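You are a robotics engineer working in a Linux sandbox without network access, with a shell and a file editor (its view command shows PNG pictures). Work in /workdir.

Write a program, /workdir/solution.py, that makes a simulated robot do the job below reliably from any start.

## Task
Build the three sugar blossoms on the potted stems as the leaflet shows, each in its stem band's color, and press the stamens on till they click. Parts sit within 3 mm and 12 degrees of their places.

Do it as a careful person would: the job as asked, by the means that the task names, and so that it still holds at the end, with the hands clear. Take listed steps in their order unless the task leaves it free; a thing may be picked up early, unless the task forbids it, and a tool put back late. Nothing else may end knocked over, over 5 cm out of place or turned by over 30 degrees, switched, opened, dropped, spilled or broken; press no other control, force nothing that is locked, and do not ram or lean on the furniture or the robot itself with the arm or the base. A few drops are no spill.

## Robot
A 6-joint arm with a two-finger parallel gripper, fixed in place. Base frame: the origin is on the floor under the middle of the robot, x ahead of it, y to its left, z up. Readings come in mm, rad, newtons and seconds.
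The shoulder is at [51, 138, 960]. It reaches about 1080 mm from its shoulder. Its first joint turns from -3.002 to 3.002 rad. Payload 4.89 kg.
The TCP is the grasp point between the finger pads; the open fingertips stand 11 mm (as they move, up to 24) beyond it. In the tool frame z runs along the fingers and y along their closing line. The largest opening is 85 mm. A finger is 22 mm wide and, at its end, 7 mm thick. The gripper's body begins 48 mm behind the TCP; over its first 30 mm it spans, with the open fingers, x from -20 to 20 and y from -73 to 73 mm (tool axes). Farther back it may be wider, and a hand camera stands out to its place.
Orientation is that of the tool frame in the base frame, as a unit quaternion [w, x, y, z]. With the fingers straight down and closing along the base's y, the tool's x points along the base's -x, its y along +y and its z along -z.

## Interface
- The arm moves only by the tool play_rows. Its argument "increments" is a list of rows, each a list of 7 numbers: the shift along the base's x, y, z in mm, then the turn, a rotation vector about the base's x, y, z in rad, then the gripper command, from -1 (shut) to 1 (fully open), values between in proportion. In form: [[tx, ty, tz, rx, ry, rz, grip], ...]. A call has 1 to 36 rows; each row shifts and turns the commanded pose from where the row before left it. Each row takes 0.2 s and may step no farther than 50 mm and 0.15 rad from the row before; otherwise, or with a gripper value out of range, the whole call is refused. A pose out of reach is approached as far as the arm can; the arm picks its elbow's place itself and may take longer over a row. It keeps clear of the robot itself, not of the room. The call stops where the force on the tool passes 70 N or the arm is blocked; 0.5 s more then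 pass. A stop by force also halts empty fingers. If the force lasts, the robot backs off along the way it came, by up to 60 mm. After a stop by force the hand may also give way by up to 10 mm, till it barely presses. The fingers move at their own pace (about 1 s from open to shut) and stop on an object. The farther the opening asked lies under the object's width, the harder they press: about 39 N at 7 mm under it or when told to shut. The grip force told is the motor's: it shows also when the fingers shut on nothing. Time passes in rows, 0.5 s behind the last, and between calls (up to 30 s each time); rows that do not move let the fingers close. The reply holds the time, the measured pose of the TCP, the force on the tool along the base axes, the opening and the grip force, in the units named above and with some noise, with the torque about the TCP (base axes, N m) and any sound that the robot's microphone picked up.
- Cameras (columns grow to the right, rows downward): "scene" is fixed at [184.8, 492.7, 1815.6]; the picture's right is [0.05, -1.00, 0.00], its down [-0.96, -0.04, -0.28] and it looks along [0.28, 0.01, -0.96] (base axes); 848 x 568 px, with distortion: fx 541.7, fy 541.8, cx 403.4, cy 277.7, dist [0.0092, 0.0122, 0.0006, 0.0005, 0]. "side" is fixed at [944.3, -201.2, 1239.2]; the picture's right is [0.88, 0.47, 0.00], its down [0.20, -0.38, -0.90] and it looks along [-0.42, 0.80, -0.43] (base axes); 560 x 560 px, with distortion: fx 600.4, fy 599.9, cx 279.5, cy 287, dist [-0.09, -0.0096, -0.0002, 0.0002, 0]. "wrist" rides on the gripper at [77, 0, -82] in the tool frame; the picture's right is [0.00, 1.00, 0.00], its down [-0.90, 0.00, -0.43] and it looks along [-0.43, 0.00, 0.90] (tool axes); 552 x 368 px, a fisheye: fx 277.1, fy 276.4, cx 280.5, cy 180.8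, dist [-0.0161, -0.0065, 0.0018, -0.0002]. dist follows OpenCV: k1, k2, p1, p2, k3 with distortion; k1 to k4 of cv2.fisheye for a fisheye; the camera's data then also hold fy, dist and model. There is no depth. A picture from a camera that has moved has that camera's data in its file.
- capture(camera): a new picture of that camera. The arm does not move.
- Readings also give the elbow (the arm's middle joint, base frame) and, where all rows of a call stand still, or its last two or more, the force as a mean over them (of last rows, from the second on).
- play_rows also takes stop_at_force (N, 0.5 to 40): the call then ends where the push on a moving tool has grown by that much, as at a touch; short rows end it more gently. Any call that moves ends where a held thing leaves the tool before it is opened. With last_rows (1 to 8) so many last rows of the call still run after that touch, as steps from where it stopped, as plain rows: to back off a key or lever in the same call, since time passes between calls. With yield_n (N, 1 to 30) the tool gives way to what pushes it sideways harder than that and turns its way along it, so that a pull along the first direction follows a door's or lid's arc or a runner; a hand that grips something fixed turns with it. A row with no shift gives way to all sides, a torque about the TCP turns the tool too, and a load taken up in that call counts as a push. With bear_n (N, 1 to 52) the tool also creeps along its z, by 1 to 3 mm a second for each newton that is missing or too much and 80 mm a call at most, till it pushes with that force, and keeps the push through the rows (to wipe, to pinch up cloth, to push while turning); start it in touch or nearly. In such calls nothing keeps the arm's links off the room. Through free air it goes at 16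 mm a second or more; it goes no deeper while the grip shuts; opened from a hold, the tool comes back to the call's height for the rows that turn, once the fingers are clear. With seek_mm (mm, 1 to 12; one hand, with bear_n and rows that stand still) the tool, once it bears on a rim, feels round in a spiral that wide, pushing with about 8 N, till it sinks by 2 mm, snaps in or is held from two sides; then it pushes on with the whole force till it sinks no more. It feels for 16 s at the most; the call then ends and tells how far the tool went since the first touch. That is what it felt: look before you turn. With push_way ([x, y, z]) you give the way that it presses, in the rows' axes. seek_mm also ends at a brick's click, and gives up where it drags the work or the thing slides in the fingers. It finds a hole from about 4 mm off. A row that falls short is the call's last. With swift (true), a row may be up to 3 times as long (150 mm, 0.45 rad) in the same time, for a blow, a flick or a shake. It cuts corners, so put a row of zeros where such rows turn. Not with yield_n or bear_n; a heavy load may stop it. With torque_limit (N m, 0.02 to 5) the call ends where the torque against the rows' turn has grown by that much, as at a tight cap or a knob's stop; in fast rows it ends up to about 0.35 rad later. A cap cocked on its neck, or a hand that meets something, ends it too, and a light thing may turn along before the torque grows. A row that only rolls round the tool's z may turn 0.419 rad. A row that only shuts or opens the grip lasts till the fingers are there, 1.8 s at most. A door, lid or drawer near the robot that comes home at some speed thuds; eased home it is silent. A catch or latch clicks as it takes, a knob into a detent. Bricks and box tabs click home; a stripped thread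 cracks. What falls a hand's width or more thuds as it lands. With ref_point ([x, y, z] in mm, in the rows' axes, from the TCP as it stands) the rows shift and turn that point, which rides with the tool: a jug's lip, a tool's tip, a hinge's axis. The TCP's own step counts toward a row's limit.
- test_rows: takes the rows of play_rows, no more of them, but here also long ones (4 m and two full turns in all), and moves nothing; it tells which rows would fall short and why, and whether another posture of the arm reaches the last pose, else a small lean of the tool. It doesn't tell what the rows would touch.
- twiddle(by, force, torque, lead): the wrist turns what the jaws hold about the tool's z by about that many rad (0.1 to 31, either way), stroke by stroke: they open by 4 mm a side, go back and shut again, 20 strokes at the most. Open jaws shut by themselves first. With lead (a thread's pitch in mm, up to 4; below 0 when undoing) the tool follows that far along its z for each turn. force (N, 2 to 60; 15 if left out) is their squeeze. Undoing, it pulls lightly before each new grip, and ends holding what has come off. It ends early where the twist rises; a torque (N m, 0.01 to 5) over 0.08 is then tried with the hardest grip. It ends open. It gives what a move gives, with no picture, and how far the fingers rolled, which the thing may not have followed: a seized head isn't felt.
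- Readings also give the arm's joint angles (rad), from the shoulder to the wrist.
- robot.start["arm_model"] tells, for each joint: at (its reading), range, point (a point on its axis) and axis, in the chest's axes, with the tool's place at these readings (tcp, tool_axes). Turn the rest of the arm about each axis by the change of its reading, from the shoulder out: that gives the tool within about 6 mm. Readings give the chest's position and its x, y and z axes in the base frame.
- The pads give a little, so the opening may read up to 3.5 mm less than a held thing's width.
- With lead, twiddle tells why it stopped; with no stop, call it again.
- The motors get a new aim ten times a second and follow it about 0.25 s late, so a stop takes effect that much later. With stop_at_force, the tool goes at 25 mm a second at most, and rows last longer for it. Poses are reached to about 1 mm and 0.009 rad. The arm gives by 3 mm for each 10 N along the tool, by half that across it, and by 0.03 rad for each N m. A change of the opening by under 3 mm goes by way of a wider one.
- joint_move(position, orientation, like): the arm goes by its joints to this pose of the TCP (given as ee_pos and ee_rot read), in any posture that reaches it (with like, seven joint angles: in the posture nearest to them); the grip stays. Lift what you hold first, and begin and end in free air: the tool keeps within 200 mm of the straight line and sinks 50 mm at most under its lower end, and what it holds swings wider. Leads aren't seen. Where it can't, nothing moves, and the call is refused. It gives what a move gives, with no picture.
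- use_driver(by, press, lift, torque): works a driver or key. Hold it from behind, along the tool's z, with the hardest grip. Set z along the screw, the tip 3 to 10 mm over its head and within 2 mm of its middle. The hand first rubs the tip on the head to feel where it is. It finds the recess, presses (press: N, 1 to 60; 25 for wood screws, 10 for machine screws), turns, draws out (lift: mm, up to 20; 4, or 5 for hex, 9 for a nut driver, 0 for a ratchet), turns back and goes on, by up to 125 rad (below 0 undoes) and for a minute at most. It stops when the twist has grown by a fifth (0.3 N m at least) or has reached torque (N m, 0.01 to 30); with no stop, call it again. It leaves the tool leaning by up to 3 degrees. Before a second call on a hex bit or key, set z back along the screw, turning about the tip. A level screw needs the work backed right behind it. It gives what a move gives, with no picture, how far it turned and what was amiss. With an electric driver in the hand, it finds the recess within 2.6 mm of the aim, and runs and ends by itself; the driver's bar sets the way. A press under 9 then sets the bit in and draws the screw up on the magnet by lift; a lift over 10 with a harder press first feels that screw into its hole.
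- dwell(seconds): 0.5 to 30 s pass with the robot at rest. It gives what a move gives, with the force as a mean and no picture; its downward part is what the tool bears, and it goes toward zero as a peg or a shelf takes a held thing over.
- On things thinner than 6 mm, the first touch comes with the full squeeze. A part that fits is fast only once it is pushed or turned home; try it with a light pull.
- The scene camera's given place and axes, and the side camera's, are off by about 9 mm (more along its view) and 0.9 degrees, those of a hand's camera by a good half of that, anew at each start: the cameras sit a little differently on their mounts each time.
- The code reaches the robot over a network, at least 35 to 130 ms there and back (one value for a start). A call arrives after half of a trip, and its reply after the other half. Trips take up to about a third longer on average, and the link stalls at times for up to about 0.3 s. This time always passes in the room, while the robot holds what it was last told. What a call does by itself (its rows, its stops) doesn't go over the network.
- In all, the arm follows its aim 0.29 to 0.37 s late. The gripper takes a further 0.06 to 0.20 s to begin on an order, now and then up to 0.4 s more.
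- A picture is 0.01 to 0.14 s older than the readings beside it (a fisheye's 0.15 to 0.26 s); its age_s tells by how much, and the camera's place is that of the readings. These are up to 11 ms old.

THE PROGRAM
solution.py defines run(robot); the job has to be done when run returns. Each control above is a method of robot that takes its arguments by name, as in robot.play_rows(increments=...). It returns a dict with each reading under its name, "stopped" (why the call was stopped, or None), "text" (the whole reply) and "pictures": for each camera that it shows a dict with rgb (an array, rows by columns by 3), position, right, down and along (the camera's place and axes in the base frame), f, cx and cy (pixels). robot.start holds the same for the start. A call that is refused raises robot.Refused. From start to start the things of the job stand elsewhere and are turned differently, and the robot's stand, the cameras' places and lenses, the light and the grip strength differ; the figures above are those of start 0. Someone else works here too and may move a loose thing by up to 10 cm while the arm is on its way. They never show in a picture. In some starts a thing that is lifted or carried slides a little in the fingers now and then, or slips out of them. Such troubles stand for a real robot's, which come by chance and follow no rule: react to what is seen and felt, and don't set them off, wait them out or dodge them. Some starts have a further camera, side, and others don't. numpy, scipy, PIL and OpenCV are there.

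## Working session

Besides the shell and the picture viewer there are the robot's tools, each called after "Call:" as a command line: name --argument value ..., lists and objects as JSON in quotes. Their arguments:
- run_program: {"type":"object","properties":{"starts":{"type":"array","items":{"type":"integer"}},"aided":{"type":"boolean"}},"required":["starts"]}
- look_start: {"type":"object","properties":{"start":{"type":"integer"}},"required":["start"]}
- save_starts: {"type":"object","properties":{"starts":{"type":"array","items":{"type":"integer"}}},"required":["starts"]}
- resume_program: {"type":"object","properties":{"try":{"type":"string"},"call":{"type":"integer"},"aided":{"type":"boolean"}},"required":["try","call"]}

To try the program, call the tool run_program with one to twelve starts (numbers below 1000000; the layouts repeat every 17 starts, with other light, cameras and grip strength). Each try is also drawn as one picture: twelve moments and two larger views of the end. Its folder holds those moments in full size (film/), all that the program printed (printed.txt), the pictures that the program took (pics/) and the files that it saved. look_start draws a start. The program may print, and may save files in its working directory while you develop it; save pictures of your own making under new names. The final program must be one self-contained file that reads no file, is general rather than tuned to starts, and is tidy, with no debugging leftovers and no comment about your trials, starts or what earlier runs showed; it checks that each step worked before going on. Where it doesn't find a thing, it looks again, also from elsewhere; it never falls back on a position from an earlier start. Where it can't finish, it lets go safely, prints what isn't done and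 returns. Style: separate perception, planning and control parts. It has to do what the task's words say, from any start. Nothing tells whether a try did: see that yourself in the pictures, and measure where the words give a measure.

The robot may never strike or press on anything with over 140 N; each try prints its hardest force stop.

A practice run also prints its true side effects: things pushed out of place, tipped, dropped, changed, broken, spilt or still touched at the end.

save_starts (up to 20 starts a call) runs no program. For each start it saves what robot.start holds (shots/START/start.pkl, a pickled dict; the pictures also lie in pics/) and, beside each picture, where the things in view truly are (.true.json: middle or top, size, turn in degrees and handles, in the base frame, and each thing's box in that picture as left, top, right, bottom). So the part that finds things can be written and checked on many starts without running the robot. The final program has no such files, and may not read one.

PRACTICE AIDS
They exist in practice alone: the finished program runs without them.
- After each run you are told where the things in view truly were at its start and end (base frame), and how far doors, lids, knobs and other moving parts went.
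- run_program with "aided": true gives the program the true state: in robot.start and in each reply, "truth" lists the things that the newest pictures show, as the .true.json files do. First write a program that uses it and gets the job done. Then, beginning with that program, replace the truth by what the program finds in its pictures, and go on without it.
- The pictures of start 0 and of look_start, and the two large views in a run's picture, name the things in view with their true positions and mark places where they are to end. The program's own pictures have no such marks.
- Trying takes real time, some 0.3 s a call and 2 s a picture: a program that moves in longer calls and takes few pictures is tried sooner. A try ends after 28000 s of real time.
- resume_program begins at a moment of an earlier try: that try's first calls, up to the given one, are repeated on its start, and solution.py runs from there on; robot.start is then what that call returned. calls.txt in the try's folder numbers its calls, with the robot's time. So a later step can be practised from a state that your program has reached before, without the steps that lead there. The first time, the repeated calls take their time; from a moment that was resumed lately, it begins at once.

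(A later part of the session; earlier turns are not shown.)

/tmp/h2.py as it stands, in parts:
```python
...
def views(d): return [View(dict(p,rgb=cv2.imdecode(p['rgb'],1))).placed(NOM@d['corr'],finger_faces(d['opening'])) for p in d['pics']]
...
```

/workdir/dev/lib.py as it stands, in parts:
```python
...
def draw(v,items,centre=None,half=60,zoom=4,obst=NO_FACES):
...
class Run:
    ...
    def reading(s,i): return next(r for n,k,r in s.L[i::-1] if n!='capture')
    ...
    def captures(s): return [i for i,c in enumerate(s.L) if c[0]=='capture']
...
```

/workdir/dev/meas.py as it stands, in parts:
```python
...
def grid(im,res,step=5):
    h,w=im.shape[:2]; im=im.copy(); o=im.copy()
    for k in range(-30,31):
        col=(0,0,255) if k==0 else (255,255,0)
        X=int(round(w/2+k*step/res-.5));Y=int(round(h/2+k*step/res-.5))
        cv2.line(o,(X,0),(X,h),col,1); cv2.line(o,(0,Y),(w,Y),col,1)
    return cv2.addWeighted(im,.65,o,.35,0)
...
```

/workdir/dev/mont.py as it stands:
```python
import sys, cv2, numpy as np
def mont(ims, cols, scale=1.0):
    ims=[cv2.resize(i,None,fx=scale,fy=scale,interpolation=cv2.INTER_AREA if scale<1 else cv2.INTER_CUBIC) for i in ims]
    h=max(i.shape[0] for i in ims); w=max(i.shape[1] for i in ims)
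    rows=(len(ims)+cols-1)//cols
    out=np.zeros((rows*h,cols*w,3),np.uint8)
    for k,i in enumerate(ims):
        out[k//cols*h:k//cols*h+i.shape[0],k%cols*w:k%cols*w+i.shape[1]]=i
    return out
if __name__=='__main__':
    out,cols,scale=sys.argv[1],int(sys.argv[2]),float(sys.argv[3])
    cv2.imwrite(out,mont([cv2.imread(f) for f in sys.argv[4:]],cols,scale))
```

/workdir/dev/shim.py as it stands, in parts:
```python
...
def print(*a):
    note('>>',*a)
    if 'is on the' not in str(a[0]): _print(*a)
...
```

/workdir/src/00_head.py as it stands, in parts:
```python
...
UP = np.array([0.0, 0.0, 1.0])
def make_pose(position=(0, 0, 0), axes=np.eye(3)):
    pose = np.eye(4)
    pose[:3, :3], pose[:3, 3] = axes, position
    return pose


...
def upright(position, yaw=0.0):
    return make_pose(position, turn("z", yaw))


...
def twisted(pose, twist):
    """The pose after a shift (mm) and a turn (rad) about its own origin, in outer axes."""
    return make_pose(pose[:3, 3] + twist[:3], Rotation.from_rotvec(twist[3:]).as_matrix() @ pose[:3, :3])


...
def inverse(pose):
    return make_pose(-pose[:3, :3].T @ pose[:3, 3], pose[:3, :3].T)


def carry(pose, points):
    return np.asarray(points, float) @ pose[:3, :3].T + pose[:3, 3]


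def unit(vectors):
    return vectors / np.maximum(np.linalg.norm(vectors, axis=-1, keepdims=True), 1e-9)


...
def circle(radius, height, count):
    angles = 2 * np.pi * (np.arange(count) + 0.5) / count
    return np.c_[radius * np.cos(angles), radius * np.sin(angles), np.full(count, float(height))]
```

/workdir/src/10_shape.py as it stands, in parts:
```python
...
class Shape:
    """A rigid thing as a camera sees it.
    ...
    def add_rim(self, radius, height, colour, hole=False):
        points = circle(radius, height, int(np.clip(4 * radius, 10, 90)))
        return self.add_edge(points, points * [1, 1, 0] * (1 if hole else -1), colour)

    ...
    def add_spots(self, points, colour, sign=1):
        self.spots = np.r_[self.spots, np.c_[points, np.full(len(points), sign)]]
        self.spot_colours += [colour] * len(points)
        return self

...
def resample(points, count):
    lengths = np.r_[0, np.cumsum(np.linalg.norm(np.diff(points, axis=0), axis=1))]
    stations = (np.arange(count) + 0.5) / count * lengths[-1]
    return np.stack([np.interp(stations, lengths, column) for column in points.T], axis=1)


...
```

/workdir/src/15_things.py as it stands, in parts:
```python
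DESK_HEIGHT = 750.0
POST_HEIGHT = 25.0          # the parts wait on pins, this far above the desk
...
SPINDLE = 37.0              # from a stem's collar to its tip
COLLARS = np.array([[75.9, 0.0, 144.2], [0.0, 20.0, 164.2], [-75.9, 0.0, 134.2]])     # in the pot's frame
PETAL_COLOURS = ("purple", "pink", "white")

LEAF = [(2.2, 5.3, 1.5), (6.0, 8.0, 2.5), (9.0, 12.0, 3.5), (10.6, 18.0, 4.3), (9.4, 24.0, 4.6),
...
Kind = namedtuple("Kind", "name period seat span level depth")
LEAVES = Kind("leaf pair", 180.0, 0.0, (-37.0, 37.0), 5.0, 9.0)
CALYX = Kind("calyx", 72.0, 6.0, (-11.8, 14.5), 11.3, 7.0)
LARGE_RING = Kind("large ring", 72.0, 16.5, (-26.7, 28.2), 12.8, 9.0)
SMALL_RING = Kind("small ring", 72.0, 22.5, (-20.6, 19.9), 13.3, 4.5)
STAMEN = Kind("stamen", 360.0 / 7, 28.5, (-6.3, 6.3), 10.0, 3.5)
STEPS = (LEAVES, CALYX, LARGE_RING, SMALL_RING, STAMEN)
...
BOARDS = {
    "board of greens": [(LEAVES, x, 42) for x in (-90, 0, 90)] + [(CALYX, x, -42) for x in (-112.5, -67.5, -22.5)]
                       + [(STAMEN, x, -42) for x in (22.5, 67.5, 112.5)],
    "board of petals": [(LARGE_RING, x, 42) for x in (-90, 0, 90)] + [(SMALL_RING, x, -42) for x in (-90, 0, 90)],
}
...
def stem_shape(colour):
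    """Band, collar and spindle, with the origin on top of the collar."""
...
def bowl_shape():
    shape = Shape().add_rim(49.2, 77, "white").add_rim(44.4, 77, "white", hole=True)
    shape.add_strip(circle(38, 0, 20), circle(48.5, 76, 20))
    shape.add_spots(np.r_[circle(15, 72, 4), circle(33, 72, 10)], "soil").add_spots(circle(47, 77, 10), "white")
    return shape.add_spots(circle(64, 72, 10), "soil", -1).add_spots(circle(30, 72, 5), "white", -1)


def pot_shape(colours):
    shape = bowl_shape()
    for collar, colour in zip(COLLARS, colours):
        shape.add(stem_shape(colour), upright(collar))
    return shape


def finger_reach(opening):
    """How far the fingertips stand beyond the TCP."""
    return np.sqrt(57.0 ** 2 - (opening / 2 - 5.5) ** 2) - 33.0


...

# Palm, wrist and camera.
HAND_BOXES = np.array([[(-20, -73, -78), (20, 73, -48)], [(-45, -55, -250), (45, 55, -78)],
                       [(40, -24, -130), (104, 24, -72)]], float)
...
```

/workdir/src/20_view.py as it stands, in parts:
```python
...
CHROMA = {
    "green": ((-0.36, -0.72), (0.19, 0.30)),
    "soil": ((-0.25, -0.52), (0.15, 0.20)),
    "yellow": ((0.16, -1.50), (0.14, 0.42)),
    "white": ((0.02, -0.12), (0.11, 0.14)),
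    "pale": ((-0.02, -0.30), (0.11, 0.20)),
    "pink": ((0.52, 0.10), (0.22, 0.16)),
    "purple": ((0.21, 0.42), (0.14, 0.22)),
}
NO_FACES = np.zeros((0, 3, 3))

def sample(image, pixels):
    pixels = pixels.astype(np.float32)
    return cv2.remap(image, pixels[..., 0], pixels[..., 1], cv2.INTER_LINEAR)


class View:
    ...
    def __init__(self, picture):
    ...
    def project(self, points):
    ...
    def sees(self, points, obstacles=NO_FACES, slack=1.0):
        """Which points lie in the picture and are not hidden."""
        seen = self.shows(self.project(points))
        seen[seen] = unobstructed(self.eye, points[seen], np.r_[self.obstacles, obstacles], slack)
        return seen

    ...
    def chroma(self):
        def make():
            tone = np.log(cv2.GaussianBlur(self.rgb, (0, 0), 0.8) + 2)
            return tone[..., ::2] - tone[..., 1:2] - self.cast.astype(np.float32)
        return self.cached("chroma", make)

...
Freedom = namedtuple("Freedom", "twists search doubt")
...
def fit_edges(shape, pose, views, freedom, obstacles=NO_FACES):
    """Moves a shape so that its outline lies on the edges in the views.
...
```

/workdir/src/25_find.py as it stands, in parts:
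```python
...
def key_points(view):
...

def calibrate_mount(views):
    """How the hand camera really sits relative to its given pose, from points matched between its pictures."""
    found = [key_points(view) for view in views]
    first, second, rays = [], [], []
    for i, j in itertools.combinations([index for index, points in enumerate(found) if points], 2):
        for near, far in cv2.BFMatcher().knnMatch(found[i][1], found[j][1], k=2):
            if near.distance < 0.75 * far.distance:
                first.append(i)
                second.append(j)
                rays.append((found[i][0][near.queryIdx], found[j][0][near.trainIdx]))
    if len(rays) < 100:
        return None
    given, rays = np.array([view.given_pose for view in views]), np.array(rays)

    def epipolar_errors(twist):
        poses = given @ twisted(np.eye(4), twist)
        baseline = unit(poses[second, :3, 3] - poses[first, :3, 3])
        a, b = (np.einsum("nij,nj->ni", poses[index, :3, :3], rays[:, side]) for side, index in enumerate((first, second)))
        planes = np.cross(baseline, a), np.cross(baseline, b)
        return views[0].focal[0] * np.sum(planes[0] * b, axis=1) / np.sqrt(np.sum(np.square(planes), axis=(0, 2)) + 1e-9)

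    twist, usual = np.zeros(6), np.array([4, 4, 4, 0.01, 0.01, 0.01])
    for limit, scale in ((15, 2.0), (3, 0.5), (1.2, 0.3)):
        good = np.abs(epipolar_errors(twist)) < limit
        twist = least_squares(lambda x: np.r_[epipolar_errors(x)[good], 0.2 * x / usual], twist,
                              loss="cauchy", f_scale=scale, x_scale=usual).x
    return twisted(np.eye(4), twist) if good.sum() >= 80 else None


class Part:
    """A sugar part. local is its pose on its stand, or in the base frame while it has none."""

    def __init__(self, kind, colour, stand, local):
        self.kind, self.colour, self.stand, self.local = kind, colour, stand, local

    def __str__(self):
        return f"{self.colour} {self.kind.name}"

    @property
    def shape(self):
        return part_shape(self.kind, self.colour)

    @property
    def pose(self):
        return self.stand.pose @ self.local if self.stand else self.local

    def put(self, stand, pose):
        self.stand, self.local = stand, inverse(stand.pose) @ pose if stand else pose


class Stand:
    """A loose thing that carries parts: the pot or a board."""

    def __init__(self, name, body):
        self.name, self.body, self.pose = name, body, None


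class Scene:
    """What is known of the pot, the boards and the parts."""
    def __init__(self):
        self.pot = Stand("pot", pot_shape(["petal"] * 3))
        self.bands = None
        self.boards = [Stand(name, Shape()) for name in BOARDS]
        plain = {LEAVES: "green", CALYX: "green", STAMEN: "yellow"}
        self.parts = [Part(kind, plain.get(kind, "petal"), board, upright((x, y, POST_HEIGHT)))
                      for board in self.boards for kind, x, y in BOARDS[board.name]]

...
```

View /workdir/dev/m1.png

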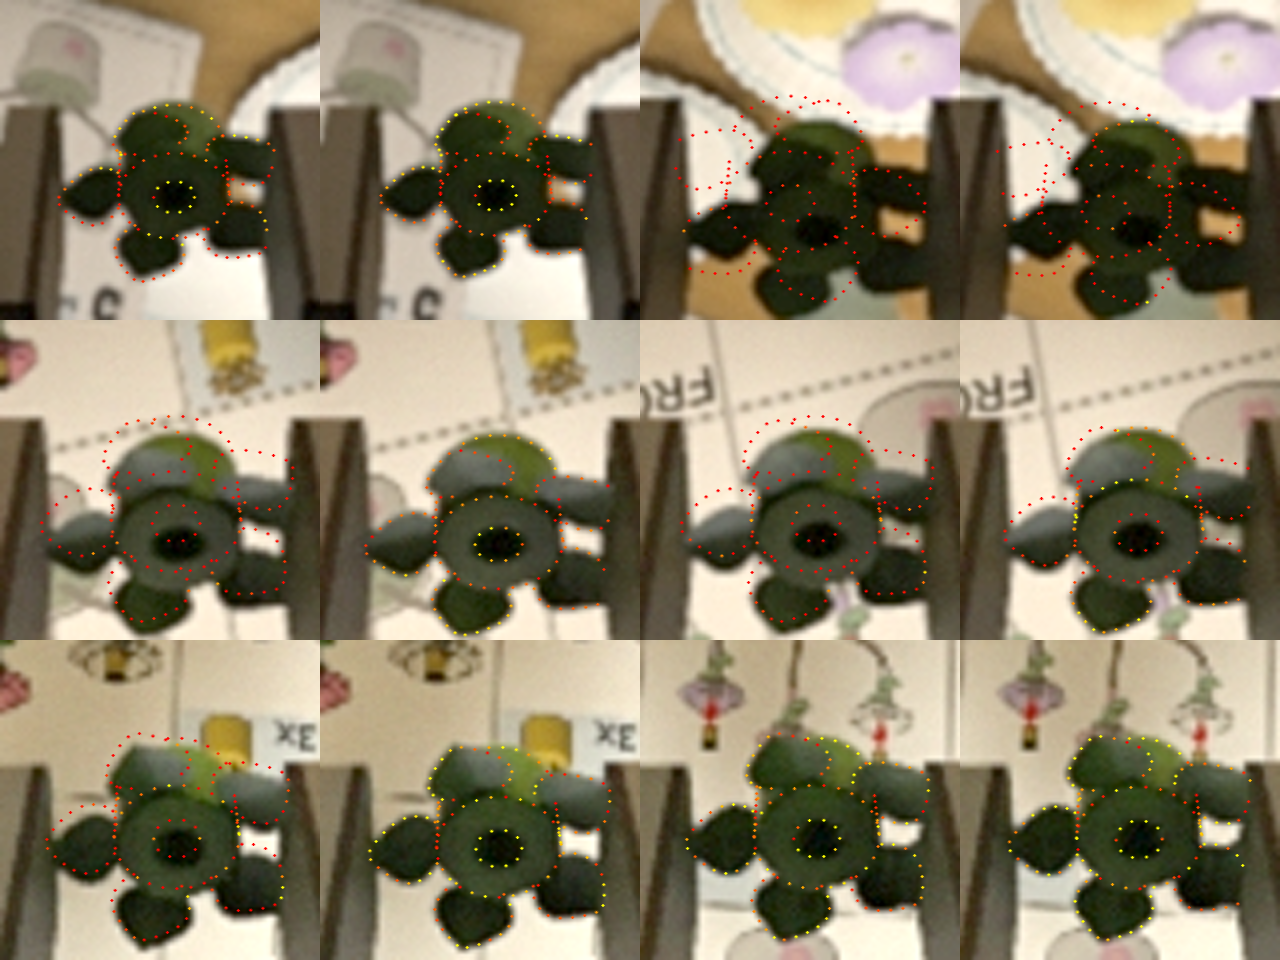

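```bash
cd /workdir; grep -c "heard: snap" runs/011_start*/notes.txt; grep -h "press\|lowered.*12\.\|snap" runs/011_start1/notes.txt | head -14; cp -r src /tmp/src_v1; python - <<'E'
import re
p='src/15_things.py'; s=open(p).read()
s=s.replace('''PETAL_COLOURS = ("purple", "pink", "white")
''','''SOIL_HEIGHT = 68.0
STALKS = np.array([[(15, 2, 67), (34, 0, 81), (53, 0, 93), (68, 0, 104), (76, 0, 118)],
                   [(0, 8, 68), (0, 8, 94), (0, 13, 113), (0, 17, 132), (0, 19, 141)],
                   [(-17, 3, 67), (-34, 0, 78), (-54, 0, 88), (-70, 0, 97), (-76, 0, 109)]], float)
BOARD_BOX = np.array([(-134.0, -74.0, 0.0), (134.0, 91.0, 7.0)])
LEAFLET_SIZE = (420.0, 300.0)
PETAL_COLOURS = ("purple", "pink", "white")
''')
s=s.replace('''180.0, 0.0, (-37.0, 37.0), 5.0, 9.0)''','''180.0, 0.8, (-37.0, 37.0), 5.0, 12.0)''')
s=s.replace('''72.0, 6.0, (-11.8, 14.5), 11.3, 7.0)''','''72.0, 6.8, (-11.8, 14.5), 11.3, 9.0)''')
s=s.replace('''72.0, 16.5, (-26.7, 28.2), 12.8, 9.0)''','''72.0, 17.5, (-26.7, 28.2), 12.8, 12.0)''')
s=s.replace('''72.0, 22.5, (-20.6, 19.9), 13.3, 4.5)''','''72.0, 23.5, (-20.6, 19.9), 13.3, 8.0)''')
s=s.replace('''/ 7, 28.5''','''/ 7, 29.5''')
s=s.replace('''np.r_[circle(15, 72, 4), circle(33, 72, 10)], "soil")''','''np.r_[circle(15, SOIL_HEIGHT, 4), circle(33, SOIL_HEIGHT, 10)], "soil")''')
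s=s.replace('''    shape.add_spots(np.r_[circle(15, SOIL_HEIGHT, 4), circle(33, SOIL_HEIGHT, 10)], "soil").add_spots(circle(47, 77, 10), "white")
    return shape.add_spots(circle(64, 72, 10), "soil", -1).add_spots(circle(30, 72, 5), "white", -1)
''','''    shape.add_spots(np.r_[circle(15, SOIL_HEIGHT, 4), circle(31, SOIL_HEIGHT, 10)], "soil")
    shape.add_spots(circle(47, 77, 10), "white").add_spots(circle(64, 72, 10), "soil", -1)
    return shape.add_spots(circle(28, SOIL_HEIGHT, 5), "white", -1)
''')
s=s.replace('''def finger_reach(opening):''','''def grid(low, high, step):
    axes = [np.linspace(a, b, int((b - a) / step) + 2) if b > a else [a] for a, b in zip(low, high)]
    return np.stack(np.meshgrid(*axes), axis=-1).reshape(-1, 3)


def pot_solid():
    """Points on the pot and its stems, to keep the hand off."""
    wall = [circle(38 + 11.5 * z / 77, z, 56) for z in np.linspace(0, 77, 12)] + [circle(44.4, 77, 56)]
    soil = [circle(radius, SOIL_HEIGHT, int(radius)) for radius in range(6, 45, 6)]
    stalks = [resample(stalk, 24) + offset for stalk in STALKS for offset in 2.5 * np.r_[np.eye(3), -np.eye(3)]]
    stems = [collar + circle(4.7 if z < 0 else 1.8, z, 6) for collar in COLLARS for z in np.linspace(-24, SPINDLE, 16)]
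    return np.concatenate(wall + soil + stalks + stems)


def board_solid(pins):
    top = grid((*BOARD_BOX[0, :2], BOARD_BOX[1, 2]), BOARD_BOX[1], 7)
    posts = [circle(4.5 if z <= POST_HEIGHT else 1.5, z, 6) + (x, y, 0) for _, x, y in pins for z in (13, 19, 25, 29)]
    return np.concatenate([top] + posts)


def finger_reach(opening):''')
s=s.replace('''# Palm, wrist and camera.
''','''# Palm, wrist and camera.
''')
open(p,'w').write(s)

p='src/25_find.py'; s=open(p).read()
a=s.index('def calibrate_mount(views):'); b=s.index('class Part:')
s=s[:a]+'''Matches = namedtuple("Matches", "views rays")


def match_views(views):
    """Pairs of views that show the same small mark, and the rays to it in the two cameras' frames."""
    found = [key_points(view) for view in views]
    pairs, rays = [], []
    for i, j in itertools.combinations([index for index, points in enumerate(found) if points], 2):
        for near, far in cv2.BFMatcher().knnMatch(found[i][1], found[j][1], k=2):
            if near.distance < 0.75 * far.distance:
                pairs.append((i, j))
                rays.append((found[i][0][near.queryIdx], found[j][0][near.trainIdx]))
    return Matches(np.array(pairs, int).reshape(-1, 2), np.array(rays).reshape(-1, 2, 3))


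def matched_rays(matches, poses):
    """For cameras at these poses: the first camera's place, the way to the second, and both rays."""
    first, second = poses[matches.views[:, 0]], poses[matches.views[:, 1]]
    a, b = (np.einsum("nij,nj->ni", pose[:, :3, :3], matches.rays[:, side]) for side, pose in enumerate((first, second)))
    return first[:, :3, 3], second[:, :3, 3] - first[:, :3, 3], a, b


def calibrate_mount(views, matches):
    """How the hand camera really sits relative to its given pose, or None if the matches do not tell."""
    given = np.array([view.given_pose for view in views])

    def epipolar_errors(twist):
        _, baseline, a, b = matched_rays(matches, given @ twisted(np.eye(4), twist))
        planes = np.cross(unit(baseline), a), np.cross(unit(baseline), b)
        return views[0].focal[0] * np.sum(planes[0] * b, axis=1) / np.sqrt(np.sum(np.square(planes), axis=(0, 2)) + 1e-9)

    twist, usual = np.zeros(6), np.array([4, 4, 4, 0.01, 0.01, 0.01])
    for limit, scale in ((15, 2.0), (3, 0.5), (1.2, 0.3)):
        good = np.abs(epipolar_errors(twist)) < limit
        twist = least_squares(lambda x: np.r_[epipolar_errors(x)[good], 0.2 * x / usual], twist,
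                              loss="cauchy", f_scale=scale, x_scale=usual).x
    return twisted(np.eye(4), twist) if good.sum() >= 80 and np.all(np.abs(twist) < 6 * usual) else None


def find_leaflet(views, matches):
    """Points that cover the leaflet: the slanted plane on which most of the raised marks lie."""
    eye, baseline, a, b = matched_rays(matches, np.array([view.pose for view in views]))
    normal = np.cross(a, b)
    parallax = np.linalg.norm(normal, axis=1)
    along = np.sum(np.cross(baseline, b) * normal, axis=1) / np.maximum(parallax, 1e-6) ** 2
    points = eye + along[:, None] * a
    points = points[(parallax > 0.15) & (np.abs(np.sum(baseline * unit(normal), axis=1)) < 0.003 * along)
                    & (points[:, 2] > DESK_HEIGHT + 20)]
    if len(points) < 30:
        return np.zeros((0, 3))
    trios = points[np.random.default_rng(0).integers(len(points), size=(300, 3))]
    normals = unit(np.cross(trios[:, 1] - trios[:, 0], trios[:, 2] - trios[:, 0]))
    near = np.abs(points @ normals.T - np.sum(normals * trios[:, 0], axis=1)) < 2.5
    points = points[near[:, np.argmax(near.sum(axis=0) * (np.abs(np.abs(normals[:, 2]) - 0.5) < 0.3))]]
    middle = points.mean(axis=0)
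    normal = np.linalg.svd(points - middle, full_matrices=False)[2][2]
    across = unit(np.cross(UP, normal * np.sign(normal[2])))
    upward = np.cross(normal * np.sign(normal[2]), across)
    sheet = make_pose(middle - upward * (middle[2] - DESK_HEIGHT) / upward[2], np.c_[across, upward, np.cross(across, upward)])
    left, right = np.percentile(carry(inverse(sheet), points)[:, 0], [0.5, 99.5])
    width, height = LEAFLET_SIZE
    return carry(sheet, grid((min(right - width + 10, left), 0, 0), (max(left + width - 10, right), height, 0), 10))


def colour_cast(views, leaflet):
    """The tint of light and camera, from the leaflet's paper."""
    tints = [sample(view.chroma(), view.project(leaflet[None, view.sees(leaflet)]))[0]
             for view in views if view.sees(leaflet).any()]
    return np.clip(np.median(np.concatenate(tints), axis=0) - PAPER, -0.2, 0.2) if tints else np.zeros(2)


'''+s[b:]
s=s.replace('''    def __init__(self, name, body):
        self.name, self.body, self.pose = name, body, None
''','''    def __init__(self, name, body, solid):
        self.name, self.body, self.solid, self.pose = name, body, solid, None
''')
s=s.replace('Stand("pot", pot_shape(["petal"] * 3))','Stand("pot", pot_shape(["petal"] * 3), pot_solid())').replace('[Stand(name, Shape()) for name in BOARDS]','[Stand(name, Shape(), board_solid(pins)) for name, pins in BOARDS.items()]\n        self.leaflet = np.zeros((0, 3))')
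open(p,'w').write(s)
p='src/20_view.py'; s=open(p).read()
s=s.replace('NO_FACES = np.zeros','PAPER = np.array([0.0, 0.0])\nNO_FACES = np.zeros')
open(p,'w').write(s)
E
python - <<'E'
exec(open('dev/lib.py').read())
for run in ['011_start%d'%i for i in range(1,9)]+['010_start0']:
    R=Run(run); views=[R.view(i) for i in R.captures()[:8]]; t=time.time(); m=match_views(views); c=calibrate_mount(views,m); lf=find_leaflet(views,m)
    m_=_re.search(r'confirm pot.*\[(.*?)\] (\S+)',R.notes); P=upright(np.array(m_[1].split(),float),float(m_[2]))
    def ch(pts): return np.median(np.concatenate([sample(v.chroma(),v.project(pts[None,v.sees(pts)]))[0] for v in views[:6] if v.sees(pts).any()]),axis=0)
    print(run,len(lf),'%.1f s'%(time.time()-t),'paper',colour_cast(views,lf),'rim',ch(carry(P,circle(47,77,30))),'soil',ch(carry(P,circle(28,68,30))),'width',np.linalg.norm(lf[lf[:,2]<752].ptp(0)) if hasattr(lf,'ptp') and 0 else np.linalg.norm(np.ptp(lf[lf[:,2]<752],axis=0)).round())
E
```

```text
runs/011_start1/notes.txt:3
runs/011_start2/notes.txt:0
runs/011_start3/notes.txt:3
runs/011_start4/notes.txt:3
runs/011_start5/notes.txt:0
runs/011_start6/notes.txt:0
runs/011_start7/notes.txt:3
runs/011_start8/notes.txt:3
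459 t607 !! play_rows ['heard: snap'] [544.0, 594.4, 955.5] 12.60
459 t607 press [-0.18  0.71  1.26] [ 0.25 -0.92  1.26] 1 12.60
460 t609 press [-0.08  0.81  1.26] [-0.19 -0.66  3.42] 1 12.60
461 t610 press [-0.08  0.81  1.26] [ 0.37 -0.73  4.03] 1 12.60
462 t612 press [0.02 0.91 1.16] [ 0.05 -0.64  5.57] 1 12.60
496 t656 !! play_rows ['heard: snap'] [469.9, 568.5, 975.4] 12.40
498 t658 press [ 0.03 -0.17  1.44] [ 0.35 -0.25  2.67] 2 12.40
499 t660 press [ 0.03 -0.17  1.44] [-0.1  -0.4   4.21] 2 12.40
500 t661 press [ 0.13 -0.17  1.44] [-0.22 -0.75  6.74] 2 12.40
536 t709 press [ 0.26 -0.45  2.77] [-0.05 -0.02  1.48] 2 12.50
537 t710 !! play_rows ['heard: snap'] [417.7, 508.1, 945.0] 12.50
537 t710 press [-0.14 -0.65  1.87] [-1.66 -0.13  3.19] 3 12.50
538 t712 press [-0.24 -0.65  1.87] [-0.94 -0.48  5.11] 3 12.50
011_start1 1440 1.0 s paper [ 0.09 -0.14] rim [ 0.17 -0.38] soil [-0.11 -0.48] width 434.0
011_start2 1472 1.0 s paper [ 0.11 -0.18] rim [ 0.1  -0.37] soil [-0.1  -0.47] width 443.0
011_start3 1600 0.8 s paper [ 0.06 -0.14] rim [ 0.14 -0.41] soil [-0.14 -0.46] width 482.0
011_start4 1472 0.8 s paper [ 0.06 -0.07] rim [ 0.13 -0.25] soil [-0.13 -0.39] width 449.0
011_start5 1472 0.9 s paper [ 0.09 -0.15] rim [ 0.21 -0.46] soil [-0.11 -0.46] width 445.0
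011_start6 1536 0.9 s paper [ 0.03 -0.06] rim [ 0.1 -0.3] soil [-0.16 -0.35] width 467.0
011_start7 1472 0.9 s paper [ 0.07 -0.17] rim [ 0.14 -0.42] soil [-0.14 -0.47] width 445.0
011_start8 1568 0.9 s paper [ 0.11 -0.14] rim [ 0.1  -0.35] soil [-0.09 -0.43] width 473.0
010_start0 1504 0.9 s paper [-0.02 -0.07] rim [ 0.09 -0.35] soil [-0.22 -0.38] width 451.0
```

```bash
cd /workdir; sed -i 's|PAPER = np.array(\[0.0, 0.0\])|PAPER = np.array([0.06, -0.12])|' src/20_view.py; cat >> dev/lib.py <<'E'
KINDS={'leaf pair':LEAVES,'calyx':CALYX,'large petal ring':LARGE_RING,'small petal ring':SMALL_RING,'stamen':STAMEN}
CENTRE={LEAVES:(0,0,3),CALYX:(0,1.35,6),LARGE_RING:(0,0.75,7),SMALL_RING:(0,-0.35,7),STAMEN:(0,0,9)}
E
python - <<'E'
exec(open('dev/lib.py').read())
from collections import defaultdict
S=defaultdict(list)
for run in ['011_start%d'%i for i in range(1,9)]+['010_start0']:
    R=Run(run); views=[R.view(i) for i in R.captures()[:8]]; m=match_views(views); lf=find_leaflet(views,m); cast=colour_cast(views,lf)
    def pose(name):
        m_=_re.search(r'confirm '+name+r'.*\[(.*?)\] (\S+)',R.notes); return upright(np.array(m_[1].split(),float),float(m_[2]))
    P=pose('pot')
    def add(name,pts,vs,obst=NO_FACES,slack=8):
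        for v in vs:
            s=v.sees(pts,obst,slack)
            if s.any(): S[name].append(sample(v.chroma(),v.project(pts[None,s]))[0]-cast)
    add('rim',carry(P,circle(46.8,77,30)),views[:6]); add('soil',carry(P,circle(28,68,30)),views[:6]); add('desk',carry(P,circle(90,0,30)),views[:6],carry(P,bowl_shape().faces))
    for c,n in zip(COLLARS,PETAL_COLOURS): add('band '+n,carry(P,c+[(0,0,z) for z in (-19,-15,-11)]),views[:6]); add('spindle',carry(P,c+[(0,0,z) for z in (6,14,22)]),views[:6])
    sc=Scene(); sc.boards[0].pose=pose('board of greens'); sc.boards[1].pose=pose('board of petals')
    for p,c in zip(sc.parts[9:],['purple', 'white', 'pink', 'pink', 'purple', 'white']): p.colour=c
    near=[R.view(i) for i in R.captures()[8:] if R.reading(i)['ee_pos'][2]<900]
    for b in sc.boards: add('board',carry(b.pose,[(x,0,7) for x in (-45,45)]),views+near[:12])
    for p in sc.parts:
        ms=[x for x in _re.finditer(r'^(\d+) t\d+ pick '+str(p),R.notes,_re.M)]
        pts=carry(p.pose,p.shape.spots[p.shape.spots[:,3]>0,:3]); add(p.colour+' far',pts,views[6:],carry(p.pose,p.shape.faces))
        if ms and p is next(q for q in sc.parts if str(q)==str(p)):
            c=int(ms[0][1]); add(p.colour+' near',pts,[R.view(c+2),R.view(c+4)],carry(p.pose,p.shape.faces))
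for k,v in sorted(S.items()):
    v=np.concatenate(v); q=np.percentile(v,[16,50,84],axis=0); print('%-12s'%k,len(v),q[1],'lo',q[0],'hi',q[2])
E
```

```text
band pink    162 [ 0.55 -0.03] lo [ 0.29 -0.38] hi [0.61 0.05]
band purple  160 [0.29 0.32] lo [-0.16 -0.37] hi [0.33 0.4 ]
band white   159 [ 0.06 -0.25] lo [-0.31 -0.51] hi [ 0.1  -0.16]
board        339 [ 0.2  -0.38] lo [ 0.18 -0.43] hi [ 0.22 -0.35]
desk         1342 [ 0.27 -0.57] lo [ 0.24 -0.66] hi [ 0.3  -0.47]
green far    1640 [-0.21 -0.64] lo [-0.31 -0.76] hi [-0.12 -0.56]
green near   516 [-0.3  -0.72] lo [-0.38 -0.86] hi [-0.2  -0.52]
pink far     676 [0.5 0.1] lo [0.45 0.06] hi [0.64 0.15]
pink near    624 [0.5  0.11] lo [0.47 0.07] hi [0.78 0.23]
purple far   596 [0.2 0.4] lo [0.18 0.32] hi [0.24 0.46]
purple near  624 [0.22 0.4 ] lo [0.19 0.33] hi [0.28 0.55]
rim          1620 [ 0.1  -0.37] lo [-0.06 -0.6 ] hi [ 0.27 -0.13]
soil         1620 [-0.14 -0.43] lo [-0.16 -0.49] hi [-0.07 -0.4 ]
spindle      471 [-0.26 -0.87] lo [-0.38 -1.08] hi [-0.15 -0.63]
white far    667 [ 0.02 -0.12] lo [-0.   -0.21] hi [ 0.03 -0.09]
white near   576 [ 0.02 -0.15] lo [-0.01 -0.25] hi [ 0.04 -0.1 ]
yellow far   171 [ 0.2  -0.98] lo [ 0.18 -1.07] hi [ 0.22 -0.91]
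yellow near  60 [ 0.23 -1.14] lo [ 0.21 -1.27] hi [ 0.25 -0.96]
```

```bash
cd /workdir; python - <<'E'
p='src/20_view.py'; s=open(p).read()
s=s.replace('"green": ((-0.36, -0.72), (0.19, 0.30))','"green": ((-0.29, -0.72), (0.18, 0.29))').replace('"soil": ((-0.25, -0.52), (0.15, 0.20))','"soil": ((-0.14, -0.43), (0.12, 0.15))').replace('"yellow": ((0.16, -1.50), (0.14, 0.42))','"yellow": ((0.20, -1.40), (0.13, 0.38))').replace('"white": ((0.02, -0.12), (0.11, 0.14))','"white": ((0.03, -0.14), (0.10, 0.13))').replace('"pink": ((0.52, 0.10), (0.22, 0.16))','"pink": ((0.56, 0.10), (0.22, 0.16))')
open(p,'w').write(s)
E
python - <<'E'
exec(open('dev/lib.py').read())
ims=[]
for run in ('011_start1','011_start4'):
    R=Run(run); views=[R.view(i) for i in R.captures()[:6]]
    m_=_re.search(r'confirm pot.*\[(.*?)\] (\S+)',R.notes); P=upright(np.array(m_[1].split(),float),float(m_[2]))
    ims+=[draw(views[k],[(pot_shape(PETAL_COLOURS),P)],centre=P[:3,3]+[0,0,100],half=100,zoom=2) for k in (0,2,4)]
sheet(ims,3,'dev/m1.png')
for run in ['011_start%d'%i for i in range(1,9)]:
    R=Run(run); views=[R.view(i) for i in R.captures()[:6]]
    m_=_re.search(r'confirm pot.*\[(.*?)\] (\S+)',R.notes); P=upright(np.array(m_[1].split(),float),float(m_[2]))
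    out=[]
    best=max(((fit_edges(Shape().add_rim(a,h,'white').add_rim(b,h,'white',hole=True),P,views,Freedom(np.eye(6)[:3],[5,5,5],[5,5,5])),a,b) for a,b,h in ((49.2,44.4,77),(49.5,45.5,77),(50,45,77),(48.5,44,77),(48.5,45,77))),key=lambda x:x[0].score)
    f=best[0]; out=[carry(inverse(P),fit_edges(stem_shape(c),P@upright(k),views,Freedom(np.eye(6)[:3],[2,2,2],[2,2,2])).pose[:3,3])-k for k,c in zip(COLLARS,PETAL_COLOURS)]
    print(run,'bowl %.2f'%f.score,carry(inverse(P),f.pose[:3,3]),best[1:],'stems',*out,'z %.1f'%P[2,3])
E
```

```text
011_start1 bowl 0.52 [ -0.28   3.69 -11.09] (49.2, 44.4) stems [-0.06 -0.06  0.01] [0.03 0.16 0.27] [ 0.   -0.13  0.28] z 748.8
011_start2 bowl 0.50 [ -0.12   4.12 -12.48] (50, 45) stems [ 0.47 -0.11 -0.19] [-0.01  0.    0.26] [-0.48 -0.08 -0.08] z 749.5
011_start3 bowl 0.55 [ -0.07   3.96 -12.53] (50, 45) stems [ 0.35  0.04 -0.3 ] [-0.01  0.1   0.21] [-0.33  0.01  0.01] z 749.6
011_start4 bowl 0.47 [  0.45   3.84 -11.78] (50, 45) stems [ 0.31 -0.21  0.55] [-0.03 -0.08  0.71] [-0.16 -0.01  0.16] z 749.5
011_start5 bowl 0.50 [ -0.02   4.02 -11.55] (49.2, 44.4) stems [ 0.16 -0.01 -0.07] [0.07 0.01 0.01] [-0.17 -0.02  0.09] z 749.3
011_start6 bowl 0.52 [ -0.03   4.06 -12.42] (50, 45) stems [ 0.25 -0.04 -0.12] [-0.08 -0.02  0.06] [-0.31 -0.02 -0.04] z 750.5
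011_start7 bowl 0.54 [  0.13   3.93 -12.37] (50, 45) stems [ 0.35 -0.03 -0.05] [-0.03  0.09  0.17] [-0.33 -0.06 -0.04] z 750.3
011_start8 bowl 0.55 [ -0.42   4.05 -12.49] (50, 45) stems [ 0.45 -0.04 -0.2 ] [0.04 0.06 0.13] [-0.48 -0.1  -0.22] z 749.9
```

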